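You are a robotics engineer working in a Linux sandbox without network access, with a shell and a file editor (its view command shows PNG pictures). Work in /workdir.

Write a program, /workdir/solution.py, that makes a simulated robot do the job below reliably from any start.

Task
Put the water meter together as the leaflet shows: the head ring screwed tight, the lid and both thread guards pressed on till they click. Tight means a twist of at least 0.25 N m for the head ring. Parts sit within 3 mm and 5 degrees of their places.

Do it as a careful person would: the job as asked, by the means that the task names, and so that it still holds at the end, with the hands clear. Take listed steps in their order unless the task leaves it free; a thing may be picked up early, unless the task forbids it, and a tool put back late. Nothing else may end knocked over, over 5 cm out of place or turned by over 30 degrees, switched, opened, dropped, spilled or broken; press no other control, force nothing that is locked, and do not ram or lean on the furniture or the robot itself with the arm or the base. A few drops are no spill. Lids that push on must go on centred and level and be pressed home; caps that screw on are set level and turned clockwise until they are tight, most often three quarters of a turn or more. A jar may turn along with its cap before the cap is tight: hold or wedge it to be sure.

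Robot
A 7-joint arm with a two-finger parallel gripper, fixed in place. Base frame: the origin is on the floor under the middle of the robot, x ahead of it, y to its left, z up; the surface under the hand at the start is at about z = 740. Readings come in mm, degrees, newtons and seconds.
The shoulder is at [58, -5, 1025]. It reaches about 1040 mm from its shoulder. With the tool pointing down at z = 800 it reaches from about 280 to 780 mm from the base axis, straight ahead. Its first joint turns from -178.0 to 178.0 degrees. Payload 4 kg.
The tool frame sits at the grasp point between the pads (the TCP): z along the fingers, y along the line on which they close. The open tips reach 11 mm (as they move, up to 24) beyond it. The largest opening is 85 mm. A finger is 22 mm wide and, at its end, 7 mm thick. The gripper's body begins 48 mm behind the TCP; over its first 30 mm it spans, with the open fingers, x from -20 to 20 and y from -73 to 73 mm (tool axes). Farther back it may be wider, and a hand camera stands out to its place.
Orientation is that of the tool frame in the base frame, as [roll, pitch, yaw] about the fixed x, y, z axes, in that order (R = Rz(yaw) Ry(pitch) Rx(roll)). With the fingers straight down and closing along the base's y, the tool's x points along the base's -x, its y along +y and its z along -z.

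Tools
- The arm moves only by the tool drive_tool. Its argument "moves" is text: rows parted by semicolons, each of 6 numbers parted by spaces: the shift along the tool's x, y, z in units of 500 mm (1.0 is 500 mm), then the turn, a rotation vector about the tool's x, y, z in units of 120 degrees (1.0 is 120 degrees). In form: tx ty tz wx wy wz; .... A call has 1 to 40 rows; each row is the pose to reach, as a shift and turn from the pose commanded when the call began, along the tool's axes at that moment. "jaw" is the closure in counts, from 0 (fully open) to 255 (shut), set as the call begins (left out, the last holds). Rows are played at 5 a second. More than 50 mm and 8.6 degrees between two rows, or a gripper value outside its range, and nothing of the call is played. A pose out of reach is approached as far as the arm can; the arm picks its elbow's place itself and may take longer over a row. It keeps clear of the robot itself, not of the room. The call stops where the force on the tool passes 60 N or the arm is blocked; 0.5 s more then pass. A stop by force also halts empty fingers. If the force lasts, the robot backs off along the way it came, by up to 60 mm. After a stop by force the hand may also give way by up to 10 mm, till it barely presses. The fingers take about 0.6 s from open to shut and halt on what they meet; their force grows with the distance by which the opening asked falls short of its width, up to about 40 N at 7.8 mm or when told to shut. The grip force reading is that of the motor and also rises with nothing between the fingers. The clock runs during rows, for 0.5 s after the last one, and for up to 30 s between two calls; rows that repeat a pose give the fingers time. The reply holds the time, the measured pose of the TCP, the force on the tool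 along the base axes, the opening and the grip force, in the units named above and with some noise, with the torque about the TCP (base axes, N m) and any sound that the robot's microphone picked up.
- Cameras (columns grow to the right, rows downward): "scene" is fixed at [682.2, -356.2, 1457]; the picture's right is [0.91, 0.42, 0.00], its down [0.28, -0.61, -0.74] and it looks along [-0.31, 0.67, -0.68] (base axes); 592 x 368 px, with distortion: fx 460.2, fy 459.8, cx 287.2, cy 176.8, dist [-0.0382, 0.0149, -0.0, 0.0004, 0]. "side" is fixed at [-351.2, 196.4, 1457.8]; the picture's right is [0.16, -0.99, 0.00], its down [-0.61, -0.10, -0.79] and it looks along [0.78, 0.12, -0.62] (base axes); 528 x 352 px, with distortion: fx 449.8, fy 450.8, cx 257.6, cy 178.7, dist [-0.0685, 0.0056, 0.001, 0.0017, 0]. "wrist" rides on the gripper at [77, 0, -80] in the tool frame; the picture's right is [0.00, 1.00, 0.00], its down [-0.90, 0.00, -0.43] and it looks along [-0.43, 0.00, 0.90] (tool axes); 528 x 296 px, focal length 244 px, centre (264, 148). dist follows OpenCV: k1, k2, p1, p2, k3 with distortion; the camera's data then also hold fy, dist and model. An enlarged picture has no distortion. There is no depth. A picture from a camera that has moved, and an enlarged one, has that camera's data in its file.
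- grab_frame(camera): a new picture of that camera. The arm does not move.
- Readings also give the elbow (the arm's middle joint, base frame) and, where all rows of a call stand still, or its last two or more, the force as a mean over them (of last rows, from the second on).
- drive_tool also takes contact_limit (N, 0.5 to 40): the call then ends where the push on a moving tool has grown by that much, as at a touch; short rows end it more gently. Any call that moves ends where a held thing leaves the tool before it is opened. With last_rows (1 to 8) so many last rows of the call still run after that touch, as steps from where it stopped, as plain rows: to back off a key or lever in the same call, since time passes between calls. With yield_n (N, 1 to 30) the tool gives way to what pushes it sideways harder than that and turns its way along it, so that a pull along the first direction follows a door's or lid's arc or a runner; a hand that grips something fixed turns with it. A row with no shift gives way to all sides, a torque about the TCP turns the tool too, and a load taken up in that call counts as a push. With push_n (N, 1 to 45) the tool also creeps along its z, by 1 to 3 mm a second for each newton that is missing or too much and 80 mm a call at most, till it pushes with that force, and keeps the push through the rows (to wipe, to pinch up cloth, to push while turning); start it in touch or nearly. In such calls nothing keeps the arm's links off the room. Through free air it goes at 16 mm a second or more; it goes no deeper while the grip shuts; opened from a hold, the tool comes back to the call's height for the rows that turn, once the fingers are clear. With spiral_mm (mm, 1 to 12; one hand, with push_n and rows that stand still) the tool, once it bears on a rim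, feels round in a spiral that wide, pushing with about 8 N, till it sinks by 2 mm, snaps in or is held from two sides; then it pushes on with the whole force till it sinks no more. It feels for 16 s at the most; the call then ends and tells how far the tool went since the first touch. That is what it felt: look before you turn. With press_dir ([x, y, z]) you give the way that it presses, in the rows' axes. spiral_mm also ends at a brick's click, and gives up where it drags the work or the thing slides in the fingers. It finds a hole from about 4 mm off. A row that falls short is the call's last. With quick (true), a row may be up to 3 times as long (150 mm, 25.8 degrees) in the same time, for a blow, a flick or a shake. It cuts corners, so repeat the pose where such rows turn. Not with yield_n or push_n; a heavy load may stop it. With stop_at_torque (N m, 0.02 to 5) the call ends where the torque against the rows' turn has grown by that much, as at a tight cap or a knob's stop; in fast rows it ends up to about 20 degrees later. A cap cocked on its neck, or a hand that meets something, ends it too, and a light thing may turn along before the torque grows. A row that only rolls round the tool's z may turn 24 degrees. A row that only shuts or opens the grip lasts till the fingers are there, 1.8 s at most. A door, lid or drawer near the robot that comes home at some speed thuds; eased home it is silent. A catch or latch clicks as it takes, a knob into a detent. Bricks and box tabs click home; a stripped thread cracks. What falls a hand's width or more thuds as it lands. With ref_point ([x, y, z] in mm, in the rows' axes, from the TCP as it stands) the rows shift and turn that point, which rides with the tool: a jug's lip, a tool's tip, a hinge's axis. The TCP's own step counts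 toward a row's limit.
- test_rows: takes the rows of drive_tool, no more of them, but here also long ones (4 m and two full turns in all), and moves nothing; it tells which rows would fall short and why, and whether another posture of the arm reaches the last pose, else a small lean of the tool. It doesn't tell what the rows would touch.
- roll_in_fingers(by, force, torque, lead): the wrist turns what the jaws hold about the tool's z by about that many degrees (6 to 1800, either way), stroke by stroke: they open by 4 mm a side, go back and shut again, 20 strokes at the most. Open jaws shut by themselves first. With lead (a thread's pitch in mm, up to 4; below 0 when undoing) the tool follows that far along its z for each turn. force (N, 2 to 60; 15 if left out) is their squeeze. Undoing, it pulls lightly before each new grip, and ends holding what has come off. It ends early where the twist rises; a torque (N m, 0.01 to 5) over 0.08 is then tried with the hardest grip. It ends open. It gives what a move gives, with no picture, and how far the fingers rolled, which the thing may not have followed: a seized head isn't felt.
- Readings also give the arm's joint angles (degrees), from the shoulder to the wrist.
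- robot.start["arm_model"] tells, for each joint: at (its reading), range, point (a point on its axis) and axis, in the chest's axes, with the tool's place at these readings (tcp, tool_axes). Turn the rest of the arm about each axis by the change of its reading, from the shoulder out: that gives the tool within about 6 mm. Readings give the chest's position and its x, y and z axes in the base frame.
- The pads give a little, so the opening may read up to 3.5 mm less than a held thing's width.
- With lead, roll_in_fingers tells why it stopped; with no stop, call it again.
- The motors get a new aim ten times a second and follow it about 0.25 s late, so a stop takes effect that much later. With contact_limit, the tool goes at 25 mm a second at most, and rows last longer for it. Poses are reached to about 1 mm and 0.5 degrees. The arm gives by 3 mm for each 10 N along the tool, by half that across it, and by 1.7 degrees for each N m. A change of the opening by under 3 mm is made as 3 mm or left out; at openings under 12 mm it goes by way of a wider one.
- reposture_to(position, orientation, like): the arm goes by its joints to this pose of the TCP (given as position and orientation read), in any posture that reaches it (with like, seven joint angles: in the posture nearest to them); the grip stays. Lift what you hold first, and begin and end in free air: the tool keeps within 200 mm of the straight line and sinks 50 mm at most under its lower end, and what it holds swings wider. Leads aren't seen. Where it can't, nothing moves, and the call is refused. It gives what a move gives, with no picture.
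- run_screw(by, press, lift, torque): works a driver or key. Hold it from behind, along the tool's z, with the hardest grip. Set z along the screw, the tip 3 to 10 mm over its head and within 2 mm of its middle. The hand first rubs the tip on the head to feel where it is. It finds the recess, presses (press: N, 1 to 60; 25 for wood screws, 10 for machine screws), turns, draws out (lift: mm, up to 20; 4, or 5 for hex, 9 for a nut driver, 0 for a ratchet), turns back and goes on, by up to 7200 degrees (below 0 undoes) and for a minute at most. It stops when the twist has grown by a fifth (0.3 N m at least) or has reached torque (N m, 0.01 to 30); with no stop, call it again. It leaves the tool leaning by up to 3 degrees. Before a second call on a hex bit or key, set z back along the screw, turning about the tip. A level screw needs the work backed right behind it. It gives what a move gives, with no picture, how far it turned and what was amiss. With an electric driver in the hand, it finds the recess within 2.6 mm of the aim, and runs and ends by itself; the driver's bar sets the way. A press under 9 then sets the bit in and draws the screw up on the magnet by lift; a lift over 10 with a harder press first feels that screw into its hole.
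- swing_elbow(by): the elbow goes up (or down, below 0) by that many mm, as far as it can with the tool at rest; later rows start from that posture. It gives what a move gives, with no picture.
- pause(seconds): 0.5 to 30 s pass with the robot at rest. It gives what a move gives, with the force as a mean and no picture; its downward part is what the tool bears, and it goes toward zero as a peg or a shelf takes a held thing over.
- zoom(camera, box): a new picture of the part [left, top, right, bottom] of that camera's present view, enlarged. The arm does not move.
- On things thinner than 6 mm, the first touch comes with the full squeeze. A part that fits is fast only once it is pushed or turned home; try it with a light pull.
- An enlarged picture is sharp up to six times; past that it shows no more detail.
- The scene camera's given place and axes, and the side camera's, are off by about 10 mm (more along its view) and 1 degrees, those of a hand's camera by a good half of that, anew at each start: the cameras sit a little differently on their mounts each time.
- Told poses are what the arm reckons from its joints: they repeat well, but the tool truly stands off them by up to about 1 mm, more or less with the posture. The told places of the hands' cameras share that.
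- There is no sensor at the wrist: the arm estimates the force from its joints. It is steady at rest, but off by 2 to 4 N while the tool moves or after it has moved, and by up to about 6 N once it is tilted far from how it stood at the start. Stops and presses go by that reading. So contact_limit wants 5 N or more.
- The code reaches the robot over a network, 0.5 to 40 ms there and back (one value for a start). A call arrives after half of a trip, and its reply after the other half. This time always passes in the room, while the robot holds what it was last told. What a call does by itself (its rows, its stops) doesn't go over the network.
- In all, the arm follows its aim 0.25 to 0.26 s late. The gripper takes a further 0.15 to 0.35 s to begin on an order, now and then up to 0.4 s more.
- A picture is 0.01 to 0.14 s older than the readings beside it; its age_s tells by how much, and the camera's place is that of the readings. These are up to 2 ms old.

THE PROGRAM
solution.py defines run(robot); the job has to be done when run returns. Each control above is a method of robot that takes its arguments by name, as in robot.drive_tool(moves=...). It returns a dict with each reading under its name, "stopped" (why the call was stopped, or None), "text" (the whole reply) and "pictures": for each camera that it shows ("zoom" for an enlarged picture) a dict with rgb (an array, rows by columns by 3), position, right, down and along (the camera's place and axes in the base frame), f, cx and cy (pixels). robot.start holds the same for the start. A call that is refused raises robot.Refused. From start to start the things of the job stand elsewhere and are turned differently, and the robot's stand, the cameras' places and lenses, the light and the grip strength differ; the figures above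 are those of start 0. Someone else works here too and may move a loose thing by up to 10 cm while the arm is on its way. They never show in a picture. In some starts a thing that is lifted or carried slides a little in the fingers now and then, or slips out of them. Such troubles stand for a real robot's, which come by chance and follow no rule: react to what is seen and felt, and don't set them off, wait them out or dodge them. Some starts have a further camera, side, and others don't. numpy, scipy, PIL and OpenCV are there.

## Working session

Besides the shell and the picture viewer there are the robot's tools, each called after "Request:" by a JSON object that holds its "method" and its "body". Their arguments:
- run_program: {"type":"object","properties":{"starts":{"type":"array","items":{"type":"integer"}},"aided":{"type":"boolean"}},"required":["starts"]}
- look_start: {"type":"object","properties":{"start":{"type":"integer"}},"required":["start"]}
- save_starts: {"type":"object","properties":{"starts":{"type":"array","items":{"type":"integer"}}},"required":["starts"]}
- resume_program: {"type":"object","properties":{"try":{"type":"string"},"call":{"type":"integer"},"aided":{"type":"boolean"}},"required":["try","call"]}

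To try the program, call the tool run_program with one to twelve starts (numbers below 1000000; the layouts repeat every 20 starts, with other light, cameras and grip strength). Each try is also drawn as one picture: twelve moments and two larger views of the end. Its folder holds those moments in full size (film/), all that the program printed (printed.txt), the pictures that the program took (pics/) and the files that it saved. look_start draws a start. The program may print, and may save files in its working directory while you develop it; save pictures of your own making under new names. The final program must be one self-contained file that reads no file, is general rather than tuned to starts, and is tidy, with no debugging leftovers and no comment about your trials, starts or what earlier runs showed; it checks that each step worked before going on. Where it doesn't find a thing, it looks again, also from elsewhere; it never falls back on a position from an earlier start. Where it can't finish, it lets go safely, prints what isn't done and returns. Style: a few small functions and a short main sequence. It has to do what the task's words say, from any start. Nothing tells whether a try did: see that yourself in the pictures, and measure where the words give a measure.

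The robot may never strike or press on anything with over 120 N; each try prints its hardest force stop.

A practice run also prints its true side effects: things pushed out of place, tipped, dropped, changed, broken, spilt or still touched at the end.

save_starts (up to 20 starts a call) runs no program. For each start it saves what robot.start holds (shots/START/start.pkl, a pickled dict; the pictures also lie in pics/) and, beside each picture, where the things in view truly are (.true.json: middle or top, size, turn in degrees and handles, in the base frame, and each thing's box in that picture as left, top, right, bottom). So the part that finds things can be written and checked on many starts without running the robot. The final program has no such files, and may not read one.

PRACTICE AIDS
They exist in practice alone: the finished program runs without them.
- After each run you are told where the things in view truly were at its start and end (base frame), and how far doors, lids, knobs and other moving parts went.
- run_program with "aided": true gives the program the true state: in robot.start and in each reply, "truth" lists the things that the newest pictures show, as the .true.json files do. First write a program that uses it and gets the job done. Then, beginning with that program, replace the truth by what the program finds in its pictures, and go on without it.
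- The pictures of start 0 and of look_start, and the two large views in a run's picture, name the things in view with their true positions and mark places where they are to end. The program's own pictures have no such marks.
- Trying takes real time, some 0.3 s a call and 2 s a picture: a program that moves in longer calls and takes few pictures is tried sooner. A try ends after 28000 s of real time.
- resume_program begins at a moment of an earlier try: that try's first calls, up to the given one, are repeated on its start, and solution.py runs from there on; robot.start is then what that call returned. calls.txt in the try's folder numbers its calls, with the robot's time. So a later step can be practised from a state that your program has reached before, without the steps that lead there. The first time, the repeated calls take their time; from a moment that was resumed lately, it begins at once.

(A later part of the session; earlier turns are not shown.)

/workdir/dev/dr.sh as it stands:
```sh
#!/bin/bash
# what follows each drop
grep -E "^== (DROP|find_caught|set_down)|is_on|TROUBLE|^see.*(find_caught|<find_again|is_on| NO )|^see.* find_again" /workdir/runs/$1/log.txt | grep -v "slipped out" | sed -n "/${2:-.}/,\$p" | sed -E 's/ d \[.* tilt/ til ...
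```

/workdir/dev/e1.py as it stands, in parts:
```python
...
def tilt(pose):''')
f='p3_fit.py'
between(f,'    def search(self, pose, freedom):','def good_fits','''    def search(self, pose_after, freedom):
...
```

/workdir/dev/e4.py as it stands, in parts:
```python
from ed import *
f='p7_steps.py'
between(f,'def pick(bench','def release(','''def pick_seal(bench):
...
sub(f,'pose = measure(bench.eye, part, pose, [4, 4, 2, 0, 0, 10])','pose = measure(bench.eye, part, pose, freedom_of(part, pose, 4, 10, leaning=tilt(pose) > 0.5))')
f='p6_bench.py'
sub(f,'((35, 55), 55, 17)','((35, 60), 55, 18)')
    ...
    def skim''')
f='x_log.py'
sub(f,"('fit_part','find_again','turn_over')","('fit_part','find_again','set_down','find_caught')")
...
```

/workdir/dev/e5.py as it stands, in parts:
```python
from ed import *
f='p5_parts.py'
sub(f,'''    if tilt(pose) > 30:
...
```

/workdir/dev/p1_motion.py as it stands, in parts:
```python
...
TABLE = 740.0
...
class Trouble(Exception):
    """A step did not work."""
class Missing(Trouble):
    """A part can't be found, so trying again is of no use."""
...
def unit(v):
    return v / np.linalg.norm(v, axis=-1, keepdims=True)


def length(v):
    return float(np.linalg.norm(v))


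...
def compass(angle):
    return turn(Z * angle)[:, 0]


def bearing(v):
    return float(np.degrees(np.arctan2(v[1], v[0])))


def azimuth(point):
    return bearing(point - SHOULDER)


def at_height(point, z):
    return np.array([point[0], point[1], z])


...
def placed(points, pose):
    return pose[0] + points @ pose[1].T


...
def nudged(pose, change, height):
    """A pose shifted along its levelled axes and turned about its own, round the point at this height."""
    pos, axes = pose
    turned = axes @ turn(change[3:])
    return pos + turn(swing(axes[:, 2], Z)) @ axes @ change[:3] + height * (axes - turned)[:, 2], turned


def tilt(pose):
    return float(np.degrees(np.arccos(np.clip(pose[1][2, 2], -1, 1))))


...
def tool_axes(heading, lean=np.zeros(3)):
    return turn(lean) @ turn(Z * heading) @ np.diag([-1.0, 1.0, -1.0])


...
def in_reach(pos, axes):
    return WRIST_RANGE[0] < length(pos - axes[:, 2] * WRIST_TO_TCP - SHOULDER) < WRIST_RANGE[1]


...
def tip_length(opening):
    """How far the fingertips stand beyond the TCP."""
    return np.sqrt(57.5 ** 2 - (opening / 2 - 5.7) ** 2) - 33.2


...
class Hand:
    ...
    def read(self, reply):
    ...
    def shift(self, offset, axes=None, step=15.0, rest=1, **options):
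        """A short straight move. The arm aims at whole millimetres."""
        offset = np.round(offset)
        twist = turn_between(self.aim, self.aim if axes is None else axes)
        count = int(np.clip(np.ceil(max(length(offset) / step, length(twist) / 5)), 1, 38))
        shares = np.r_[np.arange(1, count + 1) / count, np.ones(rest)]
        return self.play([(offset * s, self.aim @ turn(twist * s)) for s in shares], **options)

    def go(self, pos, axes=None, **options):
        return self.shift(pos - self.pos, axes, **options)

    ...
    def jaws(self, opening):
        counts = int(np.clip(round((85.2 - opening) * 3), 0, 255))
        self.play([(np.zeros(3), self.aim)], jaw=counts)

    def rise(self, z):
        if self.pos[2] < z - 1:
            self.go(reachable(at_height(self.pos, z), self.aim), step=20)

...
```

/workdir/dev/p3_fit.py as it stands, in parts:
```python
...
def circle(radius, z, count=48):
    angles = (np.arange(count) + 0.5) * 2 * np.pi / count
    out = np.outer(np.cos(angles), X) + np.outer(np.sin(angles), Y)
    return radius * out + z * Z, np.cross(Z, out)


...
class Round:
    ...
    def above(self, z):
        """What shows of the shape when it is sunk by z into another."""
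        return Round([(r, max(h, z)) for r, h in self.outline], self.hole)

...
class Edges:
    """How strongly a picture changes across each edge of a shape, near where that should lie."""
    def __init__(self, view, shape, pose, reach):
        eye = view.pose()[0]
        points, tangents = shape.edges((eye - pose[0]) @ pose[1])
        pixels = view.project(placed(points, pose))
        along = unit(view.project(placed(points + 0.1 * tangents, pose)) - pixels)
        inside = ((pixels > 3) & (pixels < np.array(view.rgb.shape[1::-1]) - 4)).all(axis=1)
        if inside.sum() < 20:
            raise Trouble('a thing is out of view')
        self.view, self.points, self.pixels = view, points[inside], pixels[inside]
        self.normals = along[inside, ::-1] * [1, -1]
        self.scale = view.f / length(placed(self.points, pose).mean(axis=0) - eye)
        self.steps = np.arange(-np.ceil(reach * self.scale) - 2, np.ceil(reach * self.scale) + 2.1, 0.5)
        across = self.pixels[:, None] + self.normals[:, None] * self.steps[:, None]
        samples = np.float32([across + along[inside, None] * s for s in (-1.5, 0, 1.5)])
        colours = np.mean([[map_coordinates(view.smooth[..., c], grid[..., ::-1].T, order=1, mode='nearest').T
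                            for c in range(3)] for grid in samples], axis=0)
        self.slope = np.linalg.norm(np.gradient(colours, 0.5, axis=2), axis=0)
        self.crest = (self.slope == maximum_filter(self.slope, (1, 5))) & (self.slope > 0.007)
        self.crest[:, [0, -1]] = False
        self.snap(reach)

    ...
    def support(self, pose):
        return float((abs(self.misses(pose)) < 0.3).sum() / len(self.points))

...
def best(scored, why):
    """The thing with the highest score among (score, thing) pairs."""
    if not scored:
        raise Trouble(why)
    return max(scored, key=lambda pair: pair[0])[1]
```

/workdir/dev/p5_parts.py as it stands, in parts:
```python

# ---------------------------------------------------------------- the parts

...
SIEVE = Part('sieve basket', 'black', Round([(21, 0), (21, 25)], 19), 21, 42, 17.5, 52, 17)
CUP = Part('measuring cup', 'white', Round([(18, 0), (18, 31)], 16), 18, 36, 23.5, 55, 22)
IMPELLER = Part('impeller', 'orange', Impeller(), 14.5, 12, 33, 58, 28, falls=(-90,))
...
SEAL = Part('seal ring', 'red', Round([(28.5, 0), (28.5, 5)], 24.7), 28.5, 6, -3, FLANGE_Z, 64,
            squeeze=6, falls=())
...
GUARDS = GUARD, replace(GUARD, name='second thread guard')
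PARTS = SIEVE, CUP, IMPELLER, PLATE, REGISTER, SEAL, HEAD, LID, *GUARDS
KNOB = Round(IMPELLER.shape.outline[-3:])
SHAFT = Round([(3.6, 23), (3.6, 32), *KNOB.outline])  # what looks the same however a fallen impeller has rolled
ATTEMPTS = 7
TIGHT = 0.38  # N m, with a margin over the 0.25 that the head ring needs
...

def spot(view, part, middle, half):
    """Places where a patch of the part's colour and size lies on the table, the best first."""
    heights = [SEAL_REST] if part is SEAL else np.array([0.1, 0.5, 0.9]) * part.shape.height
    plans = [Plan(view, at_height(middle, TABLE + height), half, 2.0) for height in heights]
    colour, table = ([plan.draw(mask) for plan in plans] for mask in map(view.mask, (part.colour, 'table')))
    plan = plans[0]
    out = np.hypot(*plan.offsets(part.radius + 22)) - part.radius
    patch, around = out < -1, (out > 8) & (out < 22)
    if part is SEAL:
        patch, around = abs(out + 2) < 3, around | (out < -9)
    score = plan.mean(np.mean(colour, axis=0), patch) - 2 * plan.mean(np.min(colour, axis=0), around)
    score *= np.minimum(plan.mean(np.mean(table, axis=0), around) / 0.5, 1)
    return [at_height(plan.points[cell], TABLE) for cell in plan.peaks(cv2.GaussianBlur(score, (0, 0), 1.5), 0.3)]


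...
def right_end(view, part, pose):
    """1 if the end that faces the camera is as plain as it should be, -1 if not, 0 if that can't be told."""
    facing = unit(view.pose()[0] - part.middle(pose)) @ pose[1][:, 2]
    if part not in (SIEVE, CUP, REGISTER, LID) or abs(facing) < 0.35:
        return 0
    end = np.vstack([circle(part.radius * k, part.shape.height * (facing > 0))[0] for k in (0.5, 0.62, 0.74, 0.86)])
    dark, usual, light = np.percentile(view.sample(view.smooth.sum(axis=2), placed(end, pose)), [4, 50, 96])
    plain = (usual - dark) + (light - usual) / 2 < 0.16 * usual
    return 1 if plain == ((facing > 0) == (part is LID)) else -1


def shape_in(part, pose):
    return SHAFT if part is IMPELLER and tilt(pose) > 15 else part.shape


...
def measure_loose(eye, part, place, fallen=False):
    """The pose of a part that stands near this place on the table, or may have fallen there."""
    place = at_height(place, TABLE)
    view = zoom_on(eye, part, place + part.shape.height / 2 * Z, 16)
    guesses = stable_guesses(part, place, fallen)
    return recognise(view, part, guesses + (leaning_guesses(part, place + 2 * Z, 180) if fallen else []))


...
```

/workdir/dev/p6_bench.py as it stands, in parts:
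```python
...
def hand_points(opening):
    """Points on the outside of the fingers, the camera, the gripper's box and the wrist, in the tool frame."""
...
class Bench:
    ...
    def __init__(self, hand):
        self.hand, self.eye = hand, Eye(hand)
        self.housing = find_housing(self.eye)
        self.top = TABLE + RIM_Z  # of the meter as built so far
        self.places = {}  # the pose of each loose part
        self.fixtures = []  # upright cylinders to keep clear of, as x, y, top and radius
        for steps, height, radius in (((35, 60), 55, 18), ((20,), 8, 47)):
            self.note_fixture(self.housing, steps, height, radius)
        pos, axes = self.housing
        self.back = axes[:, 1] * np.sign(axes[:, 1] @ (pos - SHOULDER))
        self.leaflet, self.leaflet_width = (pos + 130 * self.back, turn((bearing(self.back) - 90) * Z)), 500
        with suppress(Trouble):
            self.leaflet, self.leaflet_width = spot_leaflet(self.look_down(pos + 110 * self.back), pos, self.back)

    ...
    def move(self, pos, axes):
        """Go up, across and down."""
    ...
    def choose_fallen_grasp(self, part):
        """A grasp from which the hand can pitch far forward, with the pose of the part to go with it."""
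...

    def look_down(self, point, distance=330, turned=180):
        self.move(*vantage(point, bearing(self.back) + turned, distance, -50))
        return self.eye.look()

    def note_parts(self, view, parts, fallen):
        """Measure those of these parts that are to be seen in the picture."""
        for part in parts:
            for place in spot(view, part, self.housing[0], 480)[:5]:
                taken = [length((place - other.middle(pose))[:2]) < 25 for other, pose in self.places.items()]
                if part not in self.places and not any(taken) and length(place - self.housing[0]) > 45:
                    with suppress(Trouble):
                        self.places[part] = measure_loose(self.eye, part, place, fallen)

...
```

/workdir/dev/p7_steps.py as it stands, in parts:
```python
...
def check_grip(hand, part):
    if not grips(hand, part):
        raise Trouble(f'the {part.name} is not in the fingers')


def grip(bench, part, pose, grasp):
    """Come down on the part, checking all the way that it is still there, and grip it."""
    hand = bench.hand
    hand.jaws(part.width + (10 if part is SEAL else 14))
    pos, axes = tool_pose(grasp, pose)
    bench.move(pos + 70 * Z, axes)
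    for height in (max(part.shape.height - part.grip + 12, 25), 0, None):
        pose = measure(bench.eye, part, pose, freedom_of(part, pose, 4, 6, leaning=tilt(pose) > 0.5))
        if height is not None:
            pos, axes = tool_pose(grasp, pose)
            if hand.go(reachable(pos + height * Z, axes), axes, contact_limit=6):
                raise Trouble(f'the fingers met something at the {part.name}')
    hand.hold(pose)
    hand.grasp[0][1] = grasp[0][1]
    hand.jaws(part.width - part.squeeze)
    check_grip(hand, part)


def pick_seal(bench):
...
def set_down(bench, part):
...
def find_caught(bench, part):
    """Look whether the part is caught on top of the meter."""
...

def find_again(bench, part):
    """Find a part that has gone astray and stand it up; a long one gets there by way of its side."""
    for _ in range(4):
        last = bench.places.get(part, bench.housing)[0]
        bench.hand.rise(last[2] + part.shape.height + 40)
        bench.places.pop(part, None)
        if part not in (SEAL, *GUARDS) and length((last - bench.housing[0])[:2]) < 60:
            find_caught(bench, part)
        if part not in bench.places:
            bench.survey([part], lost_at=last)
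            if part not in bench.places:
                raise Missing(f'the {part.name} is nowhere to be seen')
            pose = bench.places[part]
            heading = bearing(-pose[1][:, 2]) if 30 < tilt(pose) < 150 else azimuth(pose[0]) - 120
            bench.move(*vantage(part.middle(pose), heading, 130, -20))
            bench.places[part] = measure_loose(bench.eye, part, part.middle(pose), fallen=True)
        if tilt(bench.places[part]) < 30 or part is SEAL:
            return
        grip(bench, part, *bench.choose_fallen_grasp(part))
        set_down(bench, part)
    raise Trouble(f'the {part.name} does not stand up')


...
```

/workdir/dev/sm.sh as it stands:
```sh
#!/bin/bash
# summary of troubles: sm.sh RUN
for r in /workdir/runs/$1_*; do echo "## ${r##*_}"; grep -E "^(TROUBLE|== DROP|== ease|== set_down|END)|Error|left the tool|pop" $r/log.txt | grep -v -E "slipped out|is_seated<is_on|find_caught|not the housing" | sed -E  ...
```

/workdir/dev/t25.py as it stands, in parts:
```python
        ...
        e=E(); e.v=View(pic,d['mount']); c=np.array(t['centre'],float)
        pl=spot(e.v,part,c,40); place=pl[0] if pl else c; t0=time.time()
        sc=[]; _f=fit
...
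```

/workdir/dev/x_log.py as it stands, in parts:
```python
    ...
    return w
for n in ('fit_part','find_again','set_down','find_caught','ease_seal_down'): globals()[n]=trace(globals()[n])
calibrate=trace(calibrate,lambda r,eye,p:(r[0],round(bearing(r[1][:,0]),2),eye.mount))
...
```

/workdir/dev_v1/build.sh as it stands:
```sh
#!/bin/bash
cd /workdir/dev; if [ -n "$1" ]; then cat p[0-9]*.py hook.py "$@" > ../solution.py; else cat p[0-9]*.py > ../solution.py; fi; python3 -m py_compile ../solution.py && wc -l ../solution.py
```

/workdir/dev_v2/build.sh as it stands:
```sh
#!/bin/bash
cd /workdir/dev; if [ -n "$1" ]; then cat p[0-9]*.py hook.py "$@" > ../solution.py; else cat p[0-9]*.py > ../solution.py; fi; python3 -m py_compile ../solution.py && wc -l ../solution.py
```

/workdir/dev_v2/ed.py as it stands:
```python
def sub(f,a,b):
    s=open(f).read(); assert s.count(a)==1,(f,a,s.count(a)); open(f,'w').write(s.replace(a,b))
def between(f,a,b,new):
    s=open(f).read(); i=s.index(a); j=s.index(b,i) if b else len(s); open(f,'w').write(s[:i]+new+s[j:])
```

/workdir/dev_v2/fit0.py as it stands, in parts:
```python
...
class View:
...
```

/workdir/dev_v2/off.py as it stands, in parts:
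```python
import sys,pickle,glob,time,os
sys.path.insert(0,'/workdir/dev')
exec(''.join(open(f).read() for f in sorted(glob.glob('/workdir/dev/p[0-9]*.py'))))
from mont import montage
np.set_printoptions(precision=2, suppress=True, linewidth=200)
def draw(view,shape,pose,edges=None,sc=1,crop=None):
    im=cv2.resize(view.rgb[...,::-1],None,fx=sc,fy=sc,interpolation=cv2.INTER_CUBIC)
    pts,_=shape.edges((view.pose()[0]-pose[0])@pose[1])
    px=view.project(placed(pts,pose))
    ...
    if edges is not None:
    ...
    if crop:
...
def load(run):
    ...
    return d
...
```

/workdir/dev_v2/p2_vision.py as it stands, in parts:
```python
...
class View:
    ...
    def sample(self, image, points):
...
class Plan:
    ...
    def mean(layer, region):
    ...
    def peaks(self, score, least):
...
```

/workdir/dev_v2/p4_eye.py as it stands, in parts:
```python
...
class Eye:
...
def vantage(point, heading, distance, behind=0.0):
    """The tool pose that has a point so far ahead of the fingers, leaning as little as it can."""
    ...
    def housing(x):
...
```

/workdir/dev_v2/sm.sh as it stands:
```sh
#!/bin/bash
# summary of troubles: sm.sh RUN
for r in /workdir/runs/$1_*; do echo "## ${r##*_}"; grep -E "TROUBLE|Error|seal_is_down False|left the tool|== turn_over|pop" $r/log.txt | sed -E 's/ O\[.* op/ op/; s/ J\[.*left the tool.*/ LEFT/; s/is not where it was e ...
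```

View /workdir/tmp/a.png

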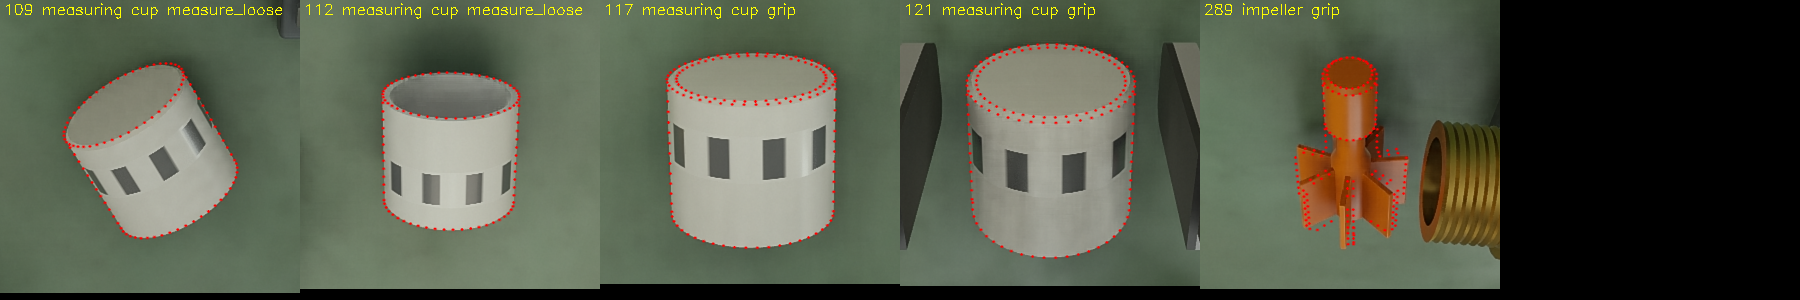

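```bash
cd /workdir/dev; cat > e6.py <<'E'
from ed import *
f='p3_fit.py'
between(f,"        inside = ((pixels > 3)","        self.steps =",'''        self.scale = view.f / length(placed(points, pose).mean(axis=0) - eye)
        apart = np.unique(np.round(pixels / self.scale), axis=0, return_index=True)[1]
        inside = apart[((pixels[apart] > 3) & (pixels[apart] < np.array(view.rgb.shape[1::-1]) - 4)).all(axis=1)]
        if len(inside) < 20:
            raise Trouble('a thing is out of view')
        self.view, self.points, self.pixels = view, points[inside], pixels[inside]
        self.normals = along[inside, ::-1] * [1, -1]
''')
f='p5_parts.py'
between(f,"    end = np.vstack([circle(part.radius * k","    return 1 if plain",'''    rings = [view.sample(view.smooth.sum(axis=2), placed(circle(radius, part.shape.height * (facing > 0))[0], pose))
             for radius in part.radius * np.array([0.5, 0.62, 0.74, 0.86, 0.945])]
    dark, usual, light = np.percentile(rings[:-1], [4, 50, 96])
    rim = abs(np.median(rings[-1]) - usual) * (part is CUP)
    plain = (usual - dark) + (light - usual) / 2 + rim < 0.16 * usual
''')
sub(f,'''def spot(view, part, middle, half):''','''def spot(view, part, middle, half, least):''')
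sub(f,'''    return [at_height(plan.points[cell], TABLE) for cell in plan.peaks(cv2.GaussianBlur(score, (0, 0), 1.5), 0.3)]''',
'''    return [at_height(plan.points[cell], TABLE) for cell in plan.peaks(cv2.GaussianBlur(score, (0, 0), 1.5), least)]''')
sub('t25.py','spot(e.v,part,c,40)','spot(e.v,part,c,40,.15)')
f='p6_bench.py'
between(f,'    def note_parts','','''    def look_closely(self, part, pose):
        """Measure a fallen part again from near by, facing its top."""
        heading = bearing(-pose[1][:, 2]) if 30 < tilt(pose) < 150 else azimuth(pose[0]) - 120
        self.move(*vantage(part.middle(pose), heading, 140, -20))
        return measure_loose(self.eye, part, part.middle(pose), fallen=True)

    def note_parts(self, view, parts, fallen):
        """Measure those of these parts that are to be seen in the picture."""
        for part in parts:
            for place in spot(view, part, self.housing[0], 520, 0.18 if fallen else 0.3)[:5]:
                taken = [length((place - other.middle(pose))[:2]) < 25 for other, pose in self.places.items()]
                if part not in self.places and not any(taken) and length(place - self.housing[0]) > 38:
                    with suppress(Trouble):
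                        pose = measure_loose(self.eye, part, place, fallen)
                        self.places[part] = self.look_closely(part, pose) if fallen else pose

    def survey(self, parts, lost_at=None):
        """Look for these parts from one place after another until all are found."""
        along, fallen = self.housing[1][:, 0], lost_at is not None
        stops = [(at_height(lost_at, TABLE), 240, turned) for turned in (180, 100)] if fallen else []
        for turned, behind, steps in ((180, -40, (0, 240, -240)), (130, 20, (-260, 0, 260)),
                                      (-130, -90, (420, 210, 0, -210, -420))):
            stops += [(self.housing[0] + step * along + behind * self.back, 300, turned) for step in steps]
        for stop in stops:
            missing = [part for part in parts if part not in self.places]
            if missing:
                with suppress(Trouble):
                    self.note_parts(self.look_down(*stop), missing, fallen)
''')
sub(f,'''        self.fixtures = []''','''        self.balked = np.zeros(3)  # where a stray part lies that has not been gripped since it was found
        self.fixtures = []''')
sub(f,'''    def look_down(''','''    def choose_push(self, part):
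        """The tool pose behind a part, and the stroke, that bring it out into the open."""
        pose, fingers, options = self.places[part], hand_points(0), []
        middle, hull = part.middle(pose), placed(part.shape.hull, pose)
        for angle, heading in product(range(0, 360, 15), range(0, 360, 30)):
            way, axes = compass(angle), tool_axes(heading)
            behind = ((middle - hull) @ way).max() + 16
            start, stroke = at_height(middle, TABLE + 9 + tip_length(0)) - behind * way, 55 * way
            if in_reach(start, axes) and in_reach(start + stroke, axes):
                room = min(self.room(placed(fingers, (start + share * stroke, axes)), part) for share in (0, 0.5, 1))
                gain = sum(min(self.room(hull + share * stroke, part), 30) for share in (0.3, 0.8))
                options.append((4 * min(room, 4) + gain + 5 * abs(way @ axes[:, 1]), (start, axes, stroke)))
        return best(options, f'the {part.name} is out of reach')

    def look_down(''')
f='p7_steps.py'
sub(f,'''    hand.jaws(part.width - part.squeeze)
    check_grip(hand, part)
''','''    hand.jaws(part.width - part.squeeze)
    check_grip(hand, part)
    bench.balked = np.zeros(3)
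''')
between(f,'def find_again','# -------','''def locate(bench, part):
    last = bench.places.get(part, bench.housing)[0]
    bench.hand.rise(last[2] + part.shape.height + 40)
    bench.places.pop(part, None)
    if part not in (SEAL, *GUARDS) and length((last - bench.housing[0])[:2]) < 60:
        find_caught(bench, part)
    bench.survey([part], lost_at=last)
    if part not in bench.places:
        raise Missing(f'the {part.name} is nowhere to be seen')
    return bench.places[part]


def push_clear(bench, part):
    """Push a part that can't be gripped where it lies out into the open, with the shut fingertips."""
    hand, (pos, axes, stroke) = bench.hand, bench.choose_push(part)
    bench.balked = np.zeros(3)
    hand.jaws(0)
    bench.move(pos + 60 * Z, axes)
    if not hand.go(pos, contact_limit=6):
        hand.shift(stroke, step=5, contact_limit=8)
        hand.shift(-4 * unit(stroke))
    hand.shift(60 * Z)
    hand.jaws(85)


def find_again(bench, part):
    """Find a part that has gone astray and stand it up; a long one gets there by way of its side."""
    for _ in range(6):
        pose = locate(bench, part)
        middle = part.middle(pose)
        stuck, bench.balked = length(middle - bench.balked) < 8, middle
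        if (stuck or part is SEAL and tilt(pose) > 30) and middle[2] < TABLE + 45:
            push_clear(bench, part)
        elif tilt(pose) > 30:
            grip(bench, part, *bench.choose_fallen_grasp(part))
            set_down(bench, part)
        else:
            return
    raise Trouble(f'the {part.name} does not stand up')


''')
sub('p5_parts.py','ATTEMPTS = 7','ATTEMPTS = 10')
sub('x_log.py',"'find_caught',","'find_caught','push_clear',")
sub('sm.sh',"== ease|","== ease|== push|")
sub('dr.sh',"DROP|","DROP|push|")
sub('dr.sh',"<find_again|is_on| NO )|^see.* find_again","look_closely)")
E
python3 e6.py; cat > t29.py <<'E'
from off import *
# refit every saved ok measure with the present code and compare support
import re,collections
res=collections.defaultdict(list)
for run in sorted(glob.glob('/workdir/runs/'+sys.argv[1])):
    d=load(run); log={int(m[1]):float(m[2]) for m in re.finditer(r'see#(\d+) ok .* sup ([0-9.]+)',open(run+'/log.txt').read())}
    for i,tag,pose in d['fits']:
        n=d['pics'][i]['n']
        if n not in log: continue
        part=next(p for p in PARTS if tag.startswith(p.name)); v=View(d['pics'][i],d['mount']); sh=shape_in(part,pose)
        if 'seated' in tag: sh=part.shape.above(part.entry) if part in (SIEVE, CUP) else KNOB if part is IMPELLER else sh
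        e=Edges(v,sh,pose,0.4); res[tag].append((log[n],e.support(pose)))
for k,v in sorted(res.items()):
    v=np.array(v); print(f'{k:42s}',len(v),v.min(0),v.mean(0))
E
python3 t29.py '031_*'; python3 t25.py '032_start37' 'cup measure_loose' v
```

```text
bearing plate grip                         24 [0.83 0.84] [0.93 0.93]
bearing plate measure_loose                8 [0.76 0.74] [0.88 0.87]
bearing plate see_held                     16 [0.76 0.77] [0.88 0.87]
bearing plate see_seated                   8 [0.79 0.79] [0.82 0.83]
dial lid grip                              25 [0.61 0.63] [0.81 0.82]
dial lid measure_loose                     14 [0.51 0.52] [0.75 0.75]
dial lid see_held                          14 [0.83 0.83] [0.89 0.89]
dial lid see_seated                        6 [0.88 0.88] [0.91 0.9 ]
dial register grip                         24 [0.76 0.74] [0.84 0.83]
dial register measure_loose                8 [0.64 0.63] [0.73 0.72]
dial register see_held                     16 [0.84 0.83] [0.9  0.89]
dial register see_seated                   8 [0.68 0.66] [0.71 0.7 ]
head ring grip                             30 [0.73 0.74] [0.9 0.9]
head ring measure_loose                    24 [0.53 0.54] [0.71 0.71]
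head ring see_held                         12 [0.77 0.77] [0.84 0.84]
head ring see_seated                       6 [0.77 0.78] [0.81 0.81]
impeller grip                              27 [0.75 0.75] [0.85 0.85]
impeller measure_loose                     10 [0.54 0.53] [0.69 0.68]
impeller see_held                          16 [0.65 0.64] [0.73 0.72]
impeller see_seated                        8 [0.8  0.82] [0.83 0.87]
measuring cup grip                         24 [0.78 0.79] [0.93 0.93]
measuring cup measure_loose                8 [0.72 0.74] [0.79 0.79]
measuring cup see_held                     16 [0.86 0.86] [0.89 0.89]
measuring cup see_seated                   8 [0.81 0.82] [0.89 0.89]
seal ring grip                             27 [0.46 0.5 ] [0.66 0.66]
seal ring measure_loose                    10 [0.66 0.66] [0.7 0.7]
seal ring see_held                         16 [0.54 0.53] [0.6  0.59]
second thread guard find_mouth             12 [0.73 0.74] [0.84 0.85]
second thread guard grip                   18 [0.7  0.71] [0.85 0.86]
second thread guard measure_loose          8 [0.58 0.56] [0.76 0.76]
second thread guard push_on_guard          6 [0.76 0.75] [0.81 0.82]
second thread guard see_held               12 [0.72 0.71] [0.78 0.78]
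sieve basket grip                          24 [0.8  0.79] [0.9 0.9]
sieve basket measure_loose                 8 [0.54 0.54] [0.71 0.71]
sieve basket see_held                      16 [0.85 0.85] [0.92 0.91]
sieve basket see_seated                    8 [0.89 0.88] [0.92 0.92]
thread guard find_mouth                    12 [0.69 0.69] [0.84 0.85]
thread guard grip                          18 [0.62 0.64] [0.89 0.89]
thread guard measure_loose                 8 [0.61 0.59] [0.73 0.75]
thread guard push_on_guard                 6 [0.86 0.88] [0.91 0.92]
thread guard see_held                      14 [0.77 0.77] [0.84 0.83]
032_start37 21 measuring cup want 0 got 0 5 err 3.2 spot 2 (64, 0.95, 0, 5) [(43, 0.96, 180, 177)] 6.1
032_start37 109 measuring cup want 90 got 88 -104 err 1.2 spot 2 (25, 0.77, 88, -104) [(19, 0.63, 88, 76)] 6.7
032_start37 112 measuring cup want 90 got 90 -105 err 3.2 spot 3 (52, 0.87, 90, -105) [(30, 0.82, 89, 75)] 6.4
032_start37 156 measuring cup want 90 got 90 61 err 2.4 spot 0 (32, 0.74, 90, 61) [(30, 0.83, 89, -119)] 6.5
032_start37 158 measuring cup want 90 got 90 61 err 2.7 spot 2 (50, 0.86, 90, 61) [(34, 0.86, 89, -120)] 6.4
032_start37 206 measuring cup want 90 got 90 100 err 1.4 spot 0 (43, 0.88, 90, 100) [(34, 0.89, 90, -80)] 6.1
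032_start37 208 measuring cup want 90 got 90 100 err 2.6 spot 2 (44, 0.82, 90, 100) [(38, 0.9, 90, -80)] 6.3
032_start37 228 measuring cup want 0 got 0 54 err 2.0 spot 0 (66, 0.98, 0, 54) [(44, 1.0, 180, -128)] 6.2
032_start37 230 measuring cup want 0 got 0 170 err 1.4 spot 2 (60, 0.93, 0, 170) [(39, 0.93, 180, -20)] 6.5
9
```

```bash
cd /workdir/dev; python3 - <<'E'
from off import *
for run,ns in (('032_start37',(109,112,156,158,206,208)),):
    d=load('/workdir/runs/'+run)
    for i,tag,pose in d['fits']:
        if d['pics'][i]['n'] in ns:
            v=View(d['pics'][i],d['mount']); fl=nudged(pose,[0,0,0,0,180,0],15.5)
            print(d['pics'][i]['n'],'old',round(bearing(pose[1][:,2])),right_end(v,CUP,pose),'flipped',right_end(v,CUP,fl),round(unit(v.pose()[0]-CUP.middle(pose))@pose[1][:,2],2))
E
python3 sf.py 032_start37 156,158,206,208 4; ./build.sh x_log.py x_5.py; (python3 t25.py '0[23][09]_*' 'measure_loose' > t25.out 2>&1 &)
```

```text
109 old -105 1 flipped -1 -0.42
112 old 75 -1 flipped 1 -0.39
156 old 61 0 flipped 0 0.33
158 old -119 -1 flipped 1 -0.39
206 old 100 0 flipped 0 0.17
208 old 100 1 flipped -1 0.41
1570 ../solution.py
```

View /workdir/tmp/a.png

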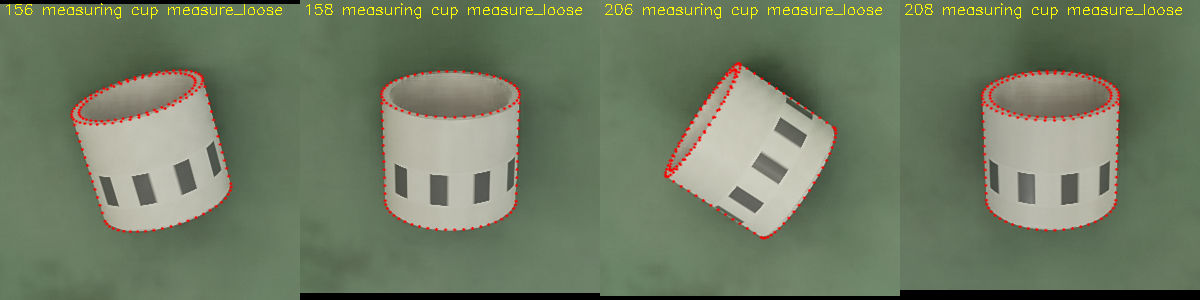

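```bash
cd /workdir/dev; sed -i 's/heading, 140, -20))/heading, 135, -50))/' p6_bench.py; ./build.sh x_log.py x_5.py
```

```text
1570 ../solution.py
```

Request:
{"method": "run_program", "body": {"starts": [25,27,28,29,30,32], "aided": true}}

```text
start 25: the program ran to its end; ended at 1384 s after 667 calls; force stops 0; side effects: none; picture: runs/033_start25/film.png
truly, at the start (base frame, mm): sieve basket middle [422.0, -80.0, 752.0], turned -92.0 degrees; measuring cup middle [404.0, 42.0, 755.0], turned -139.0 degrees; impeller middle [353.0, 143.0, 763.0], turned -79.0 degrees; bearing plate middle [317.0, -91.0, 747.0], turned 141.0 degrees; dial register middle [549.0, -238.0, 752.0], turned -106.0 degrees; seal ring middle [410.0, -234.0, 752.0], turned -90.0 degrees; head ring middle [515.0, 24.0, 771.0], turned -36.0 degrees; dial lid middle [388.0, -373.0, 746.0], turned -150.0 degrees; thread guard middle [336.0, -22.0, 756.0], turned -162.0 degrees; thread guard middle [460.0, -172.0, 756.0], turned -139.0 degrees
truly, at the end (base frame, mm): sieve basket middle [500.0, -90.0, 804.0], turned 105.0 degrees; measuring cup middle [500.0, -89.0, 810.0], turned -99.0 degrees; impeller middle [500.0, -90.0, 821.0], turned -37.0 degrees; bearing plate middle [500.0, -89.0, 828.0], turned 176.0 degrees; dial register middle [500.0, -90.0, 847.0], turned -36.0 degrees; seal ring middle [499.0, -90.0, 798.0], turned -3.0 degrees; head ring middle [500.0, -90.0, 832.0], turned 152.0 degrees; dial lid middle [500.0, -90.0, 863.0], turned -59.0 degrees; thread guard middle [550.0, -226.0, 756.0], turned 125.0 degrees; thread guard middle [500.0, -30.0, 777.0], turned -1.0 degrees; leaflet middle [788.0, -147.0, 873.0], turned -83.0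 degrees
truly, parts that move: brown mailer right inner wall turns from 90 (shut) to 0 (open) degrees: 0 at the start, 0 to 0 on the way, 0 at the end; brown mailer right wall top turns from 90 (shut) to 0 (open) degrees: 0 at the start, 0 to 0 on the way, 0 at the end; brown mailer right outer wall turns from 90 (shut) to 0 (open) degrees: -0 at the start, -0 to -0 on the way, -0 at the end; brown mailer right back ear turns from 90 (shut) to 0 (open) degrees: 0 at the start, 0 to 0 on the way, 0 at the end; brown mailer right lid wing turns from 90 (shut) to 0 (open) degrees: 0 at the start, 0 to 0 on the way, 0 at the end; brown mailer right front ear turns from 90 (shut) to 0 (open) degrees: -0 at the start, -0 to -0 on the way, -0 at the end; brown mailer tuck flap turns from 90 (shut) to 0 (open) degrees: -0 at the start, -0 to -0 on the way, -0 at the end
Stopped, because the arm did not reach its place. Not fitted: second thread guard

start 27: the program ran to its end; ended at 1213 s after 653 calls; force stops 0; side effects: none; picture: runs/033_start27/film.png
truly, at the start (base frame, mm): sieve basket middle [498.0, 380.0, 752.0], turned 115.0 degrees; measuring cup middle [342.0, 749.0, 755.0], turned -62.0 degrees; impeller middle [303.0, 421.0, 763.0], turned 12.0 degrees; bearing plate middle [223.0, 562.0, 747.0], turned 15.0 degrees; dial register middle [368.0, 602.0, 752.0], turned -133.0 degrees; seal ring middle [456.0, 265.0, 752.0], turned -45.0 degrees; head ring middle [277.0, 229.0, 771.0], turned -31.0 degrees; dial lid middle [611.0, 274.0, 746.0], turned 168.0 degrees; thread guard middle [248.0, 384.0, 756.0], turned -137.0 degrees; thread guard middle [417.0, 307.0, 756.0], turned -97.0 degrees
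truly, at the end (base frame, mm): sieve basket middle [417.0, 432.0, 804.0], turned 90.0 degrees; measuring cup middle [417.0, 433.0, 810.0], turned -16.0 degrees; impeller middle [417.0, 433.0, 821.0], turned 59.0 degrees; bearing plate middle [417.0, 433.0, 828.0], turned 170.0 degrees; dial register middle [417.0, 433.0, 847.0], turned 142.0 degrees; seal ring middle [417.0, 431.0, 798.0], turned 60.0 degrees; head ring middle [201.0, -15.0, 73.0], turned -80.0 degrees; dial lid middle [611.0, 274.0, 746.0], turned 168.0 degrees; thread guard middle [248.0, 384.0, 756.0], turned -137.0 degrees; thread guard middle [417.0, 307.0, 756.0], turned -97.0 degrees; seal tin middle [21.0, 714.0, 748.0], turned -45.0 degrees; brown mailer right inner wall middle [-55.0, 783.0, 741.0], turned to 0.0 degrees (shut 90.0, open 0.0); brown mailer right wall top middle [-80.0, 808.0, 741.0], turned to 0.0 degrees (shut 90.0, open 0.0); brown mailer right outer wall middle [-106.0, 834.0, 741.0], turned to -0.0 degrees (shut 90.0, open 0.0); brown mailer right front ear middle [-175.0, 779.0, 741.0], turned to -0.0 degrees (shut 90.0, open 0.0); brown mailer right back ear middle [-51.0, 903.0, 741.0], turned to 0.0 degrees (shut 90.0, open 0.0)
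truly, parts that move: brown mailer right inner wall turns from 90 (shut) to 0 (open) degrees: 0 at the start, 0 to 0 on the way, 0 at the end; brown mailer right wall top turns from 90 (shut) to 0 (open) degrees: 0 at the start, 0 to 0 on the way, 0 at the end; brown mailer right lid wing turns from 90 (shut) to 0 (open) degrees: 0 at the start, 0 to 0 on the way, 0 at the end; brown mailer right back ear turns from 90 (shut) to 0 (open) degrees: 0 at the start, 0 to 0 on the way, 0 at the end; brown mailer right outer wall turns from 90 (shut) to 0 (open) degrees: -0 at the start, -0 to -0 on the way, -0 at the end; brown mailer right front ear turns from 90 (shut) to 0 (open) degrees: -0 at the start, -0 to -0 on the way, -0 at the end
Stopped, because the head ring is nowhere to be seen. Not fitted: head ring, dial lid, thread guard, second thread guard

start 28: the program ran to its end; ended at 1698 s after 904 calls; force stops 0; side effects: none; picture: runs/033_start28/film.png
truly, at the start (base frame, mm): sieve basket middle [116.0, 476.0, 752.0], turned -162.0 degrees; measuring cup middle [286.0, 582.0, 755.0], turned 137.0 degrees; impeller middle [361.0, 661.0, 763.0], turned 146.0 degrees; bearing plate middle [147.0, 649.0, 747.0], turned 164.0 degrees; dial register middle [489.0, 530.0, 752.0], turned -44.0 degrees; seal ring middle [421.0, 302.0, 752.0], turned -46.0 degrees; head ring middle [474.0, 392.0, 771.0], turned 124.0 degrees; dial lid middle [622.0, 264.0, 746.0], turned -55.0 degrees; thread guard middle [285.0, 396.0, 756.0], turned -119.0 degrees; thread guard middle [334.0, 300.0, 756.0], turned -85.0 degrees
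truly, at the end (base frame, mm): sieve basket middle [381.0, 467.0, 804.0], turned -63.0 degrees; measuring cup middle [381.0, 466.0, 810.0], turned -161.0 degrees; impeller middle [381.0, 466.0, 821.0], turned -46.0 degrees; bearing plate middle [381.0, 466.0, 828.0], turned 169.0 degrees; dial register middle [381.0, 467.0, 847.0], turned 167.0 degrees; seal ring middle [382.0, 467.0, 798.0], turned 43.0 degrees; head ring middle [382.0, 467.0, 832.0], turned -107.0 degrees; dial lid middle [382.0, 467.0, 863.0], turned 169.0 degrees; thread guard middle [339.0, 510.0, 777.0], turned -135.0 degrees; thread guard middle [425.0, 424.0, 777.0], turned 45.0 degrees; leaflet middle [596.0, 637.0, 873.0], turned -44.0 degrees
truly, parts that move: brown mailer right inner wall turns from 90 (shut) to 0 (open) degrees: 0 at the start, 0 to 0 on the way, 0 at the end; brown mailer right wall top turns from 90 (shut) to 0 (open) degrees: 0 at the start, 0 to 0 on the way, 0 at the end; brown mailer right outer wall turns from 90 (shut) to 0 (open) degrees: -0 at the start, -0 to -0 on the way, -0 at the end; brown mailer right back ear turns from 90 (shut) to 0 (open) degrees: 0 at the start, 0 to 0 on the way, 0 at the end; brown mailer right front ear turns from 90 (shut) to 0 (open) degrees: -0 at the start, -0 to -0 on the way, -0 at the end

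start 29: the program ran to its end; ended at 1017 s after 581 calls; force stops 0; side effects: none; picture: runs/033_start29/film.png
truly, at the start (base frame, mm): sieve basket middle [396.0, 520.0, 752.0], turned -15.0 degrees; measuring cup middle [252.0, 390.0, 755.0], turned 68.0 degrees; impeller middle [363.0, 385.0, 763.0], turned 37.0 degrees; bearing plate middle [237.0, 276.0, 747.0], turned -86.0 degrees; dial register middle [447.0, 454.0, 752.0], turned 99.0 degrees; seal ring middle [491.0, 159.0, 752.0], turned -45.0 degrees; head ring middle [612.0, 284.0, 771.0], turned -116.0 degrees; dial lid middle [434.0, 66.0, 746.0], turned -62.0 degrees; thread guard middle [362.0, 257.0, 756.0], turned -111.0 degrees; thread guard middle [334.0, 196.0, 756.0], turned -126.0 degrees; seal tin middle [56.0, 608.0, 748.0], turned -45.0 degrees; brown mailer right inner wall middle [-20.0, 677.0, 741.0], turned to 0.0 degrees (shut 90.0, open 0.0); brown mailer right wall top middle [-45.0, 702.0, 741.0], turned to 0.0 degrees (shut 90.0, open 0.0); brown mailer right front ear middle [-140.0, 673.0, 741.0], turned to -0.0 degrees (shut 90.0, open 0.0); brown mailer right outer wall middle [-70.0, 728.0, 741.0], turned to -0.0 degrees (shut 90.0, open 0.0)
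truly, at the end (base frame, mm): sieve basket middle [452.0, 326.0, 804.0], turned 23.0 degrees; measuring cup middle [452.0, 326.0, 810.0], turned 90.0 degrees; impeller middle [452.0, 326.0, 821.0], turned 5.0 degrees; bearing plate middle [452.0, 326.0, 828.0], turned -51.0 degrees; dial register middle [452.0, 326.0, 847.0], turned 143.0 degrees; seal ring middle [453.0, 325.0, 798.0], turned 54.0 degrees; head ring middle [452.0, 325.0, 832.0], turned -16.0 degrees; dial lid middle [452.0, 325.0, 863.0], turned 12.0 degrees; thread guard middle [410.0, 368.0, 777.0], turned -136.0 degrees; thread guard middle [495.0, 283.0, 777.0], turned -135.0 degrees; leaflet middle [697.0, 503.0, 873.0], turned -42.0 degrees
truly, parts that move: brown mailer right inner wall turns from 90 (shut) to 0 (open) degrees: 0 at the start, 0 to 0 on the way, 0 at the end; brown mailer right wall top turns from 90 (shut) to 0 (open) degrees: 0 at the start, 0 to 0 on the way, 0 at the end; brown mailer right front ear turns from 90 (shut) to 0 (open) degrees: -0 at the start, -0 to -0 on the way, -0 at the end; brown mailer right outer wall turns from 90 (shut) to 0 (open) degrees: -0 at the start, -0 to -0 on the way, -0 at the end

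start 30: the program ran to its end; ended at 1038 s after 574 calls; force stops 0; side effects: none; picture: runs/033_start30/film.png
truly, at the start (base frame, mm): sieve basket middle [599.0, -288.0, 752.0], turned 146.0 degrees; measuring cup middle [306.0, -62.0, 755.0], turned -161.0 degrees; impeller middle [393.0, 155.0, 763.0], turned -38.0 degrees; bearing plate middle [521.0, -246.0, 747.0], turned -44.0 degrees; dial register middle [560.0, -5.0, 752.0], turned 157.0 degrees; seal ring middle [408.0, -284.0, 752.0], turned -91.0 degrees; head ring middle [623.0, -464.0, 771.0], turned 52.0 degrees; dial lid middle [483.0, -407.0, 746.0], turned 131.0 degrees; thread guard middle [447.0, 28.0, 756.0], turned -136.0 degrees; thread guard middle [328.0, -148.0, 756.0], turned -136.0 degrees
truly, at the end (base frame, mm): sieve basket middle [500.0, -140.0, 804.0], turned -144.0 degrees; measuring cup middle [500.0, -140.0, 810.0], turned -50.0 degrees; impeller middle [500.0, -140.0, 821.0], turned -142.0 degrees; bearing plate middle [500.0, -139.0, 828.0], turned 85.0 degrees; dial register middle [500.0, -140.0, 847.0], turned -153.0 degrees; seal ring middle [500.0, -140.0, 798.0], turned 0.0 degrees; head ring middle [500.0, -140.0, 833.0], turned -170.0 degrees; dial lid middle [500.0, -140.0, 863.0], turned -105.0 degrees; thread guard middle [500.0, -80.0, 777.0], turned 180.0 degrees; thread guard middle [500.0, -201.0, 777.0], turned 17.0 degrees; leaflet middle [788.0, -63.0, 873.0], turned -92.0 degrees
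truly, parts that move: brown mailer right inner wall turns from 90 (shut) to 0 (open) degrees: 0 at the start, 0 to 0 on the way, 0 at the end; brown mailer right wall top turns from 90 (shut) to 0 (open) degrees: 0 at the start, 0 to 0 on the way, 0 at the end; brown mailer right outer wall turns from 90 (shut) to 0 (open) degrees: -0 at the start, -0 to -0 on the way, -0 at the end; brown mailer right front ear turns from 90 (shut) to 0 (open) degrees: -0 at the start, -0 to -0 on the way, -0 at the end; brown mailer right back ear turns from 90 (shut) to 0 (open) degrees: 0 at the start, 0 to 0 on the way, 0 at the end

start 32: the program ran to its end; ended at 1015 s after 576 calls; force stops 0; side effects: none; picture: runs/033_start32/film.png
truly, at the start (base frame, mm): sieve basket middle [599.0, 370.0, 752.0], turned 148.0 degrees; measuring cup middle [321.0, 723.0, 755.0], turned 138.0 degrees; impeller middle [670.0, 411.0, 763.0], turned 88.0 degrees; bearing plate middle [362.0, 611.0, 747.0], turned -49.0 degrees; dial register middle [249.0, 542.0, 752.0], turned 63.0 degrees; seal ring middle [527.0, 265.0, 752.0], turned -45.0 degrees; head ring middle [596.0, 477.0, 771.0], turned -40.0 degrees; dial lid middle [809.0, 314.0, 746.0], turned -75.0 degrees; thread guard middle [340.0, 427.0, 756.0], turned -127.0 degrees; thread guard middle [393.0, 402.0, 756.0], turned -92.0 degrees
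truly, at the end (base frame, mm): sieve basket middle [488.0, 432.0, 804.0], turned -132.0 degrees; measuring cup middle [487.0, 432.0, 810.0], turned -146.0 degrees; impeller middle [487.0, 432.0, 821.0], turned -148.0 degrees; bearing plate middle [487.0, 431.0, 828.0], turned -61.0 degrees; dial register middle [488.0, 432.0, 847.0], turned 82.0 degrees; seal ring middle [487.0, 431.0, 798.0], turned -69.0 degrees; head ring middle [488.0, 431.0, 832.0], turned 17.0 degrees; dial lid middle [488.0, 431.0, 863.0], turned 19.0 degrees; thread guard middle [531.0, 389.0, 777.0], turned 44.0 degrees; thread guard middle [445.0, 474.0, 777.0], turned 44.0 degrees; leaflet middle [696.0, 649.0, 873.0], turned -42.0 degrees
truly, parts that move: brown mailer right inner wall turns from 90 (shut) to 0 (open) degrees: 0 at the start, 0 to 0 on the way, 0 at the end; brown mailer right wall top turns from 90 (shut) to 0 (open) degrees: 0 at the start, 0 to 0 on the way, 0 at the end; brown mailer right lid wing turns from 90 (shut) to 0 (open) degrees: 0 at the start, 0 to 0 on the way, 0 at the end; brown mailer right back ear turns from 90 (shut) to 0 (open) degrees: 0 at the start, 0 to 0 on the way, 0 at the end; brown mailer right outer wall turns from 90 (shut) to 0 (open) degrees: -0 at the start, -0 to -0 on the way, -0 at the end; brown mailer right front ear turns from 90 (shut) to 0 (open) degrees: -0 at the start, -0 to -0 on the way, -0 at the end
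```

```bash
cd /workdir/dev; ./sm.sh 033; cat t25.out
```

```text
## start25
DROP sieve basket off 41 z 89;! sieve basket NOT THERE grip;push_clear sieve basket;set_down sieve basket;! sieve basket NOT THERE grip;push_clear sieve basket;set_down sieve basket;! sieve basket NOT THERE grip;DROP bearing plate off 42 z 125;set_down bearing plate;DROP head ring off 63 z 139;set_down head ring;! arm did not reach its place follow<skim<carry<carry<push_on_guard;set_down second thread guard;9 ! arm did not reach its place follow<travel<move<look_at_seat<is_seated;END;
## start27
DROP bearing plate off 41 z 125;set_down bearing plate;! dial register NOT THERE grip;DROP seal ring off 29 z 140;! seal ring is not in the fingers check_grip<grip<pick_seal<pick;push_clear seal ring;! seal ring is not in the fingers check_grip<grip<pick_seal<pick;push_clear seal ring;! seal ring is not in the fingers check_grip<grip<pick_seal<pick;push_clear seal ring;! seal ring is not in the fingers check_grip<grip<pick_seal<pick;push_clear seal ring;! seal ring is not in the fingers check_grip<grip<pick_seal<pick;push_clear seal ring;! seal ring is not in the fingers check_grip<grip<pick_seal<pick;push_clear seal ring;DROP head ring off 59 z 139;! head ring is nowhere to be seen locate<find_again;END;
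## start28
DROP sieve basket off 105 z 78;DROP measuring cup off 17 z 96;4 ! measuring cup NOT THERE grip;DROP impeller off 97 z 106;DROP dial register off 25 z 125;set_down dial register;! dial register is out of reach roomiest<choose_rest<set_down;set_down dial register;! dial register is out of reach roomiest<choose_rest<set_down;! dial register NOT THERE grip;2 set_down dial register;DROP dial lid off 20 z 145;set_down dial lid;DROP thread guard off 1 z 59;DROP second thread guard off 1 z 48;set_down second thread guard;! fingers met something at the second thread guard grip<pick;push_clear second thread guard;! fingers met something at the second thread guard grip<pick;push_clear second thread guard;! fingers met something at the second thread guard grip<pick;push_clear second thread guard;END;
## start29
! measuring cup NOT THERE grip;DROP head ring off 16 z 141;set_down head ring;DROP thread guard off 0 z 53;set_down thread guard;DROP second thread guard off 1 z 69;set_down second thread guard;END;
## start30
#83 t109.7  r16 P[401.5, -98.1, 805.3] op32.8 g0.1 LEFT;! impeller NOT THERE grip;DROP impeller off 45 z 106;2 ! fingers met something at the impeller grip<find_again;push_clear impeller;set_down impeller;#397 t778.0  r23 P[492.6, -259.7, 829.3] op52.4 g0.0 LEFT;! second thread guard NOT THERE find_mouth;END;
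## start32
DROP sieve basket off 26 z 88;DROP measuring cup off 11 z 97;2 ! measuring cup NOT THERE grip;! impeller NOT THERE grip;DROP bearing plate off 38 z 125;set_down bearing plate;DROP seal ring off 97 z 139;DROP head ring off 2 z 140;END;
/029_start4 26 dial lid want 0 got 0 -2 err 4.2 spot 0 (42, 0.84, 0, -2) [(10, 0.58, 180, -101)] 18.1
/029_start4 62 dial register want 90 got -99 -66 err -99 spot 7 (-1, 0.49, 90, -70) [(-9, 0.41, 90, 114)] 14.5
/029_start4 65 dial register want 90 got 90 -21 err 5.0 spot 13 (32, 0.74, 90, -21) [(9, 0.57, 90, 159)] 8.9
/029_start5 52 sieve basket want 90 got 90 -139 err 1.0 spot 0 (13, 0.67, 90, -139) [(9, 0.63, 123, 50)] 6.1
/029_start5 56 sieve basket want 90 got 89 -139 err 1.2 spot 2 (25, 0.77, 89, -139) [(5, 0.55, 123, 51)] 7.8
/029_start5 58 sieve basket want 90 got 91 -139 err 3.0 spot 2 (26, 0.79, 91, -139) [(11, 0.59, 89, 40)] 10.2
/029_start5 60 sieve basket want 90 got 89 -139 err 0.8 spot 2 (26, 0.79, 89, -139) [(23, 0.68, 90, 39)] 18.1
/029_start5 62 sieve basket want 90 got 89 -140 err 2.4 spot 0 (33, 0.75, 89, -140) [(19, 0.71, 89, 40)] 16.4
/029_start5 112 sieve basket want 90 got 90 40 err 3.2 spot 3 (25, 0.69, 90, 40) [(12, 0.64, 88, -139)] 10.6
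/029_start5 114 sieve basket want 90 got 90 40 err 2.4 spot 3 (41, 0.8, 90, 40) [(25, 0.77, 89, -139)] 8.0
/030_start4 26 dial lid want 0 got 0 -83 err 4.1 spot 0 (42, 0.84, 0, -83) [(11, 0.59, 180, 152)] 5.0
/030_start4 99 dial lid want 180 got 158 -111 err 5.7 spot 0 (29, 0.75, 158, -111) [(15, 0.62, 0, -114)] 5.8
/030_start5 65 impeller want 90 got 67 -96 err 22.4 spot 15 (16, 0.73, 67, -96) [(14, 0.67, 90, -7)] 6.7
143
```

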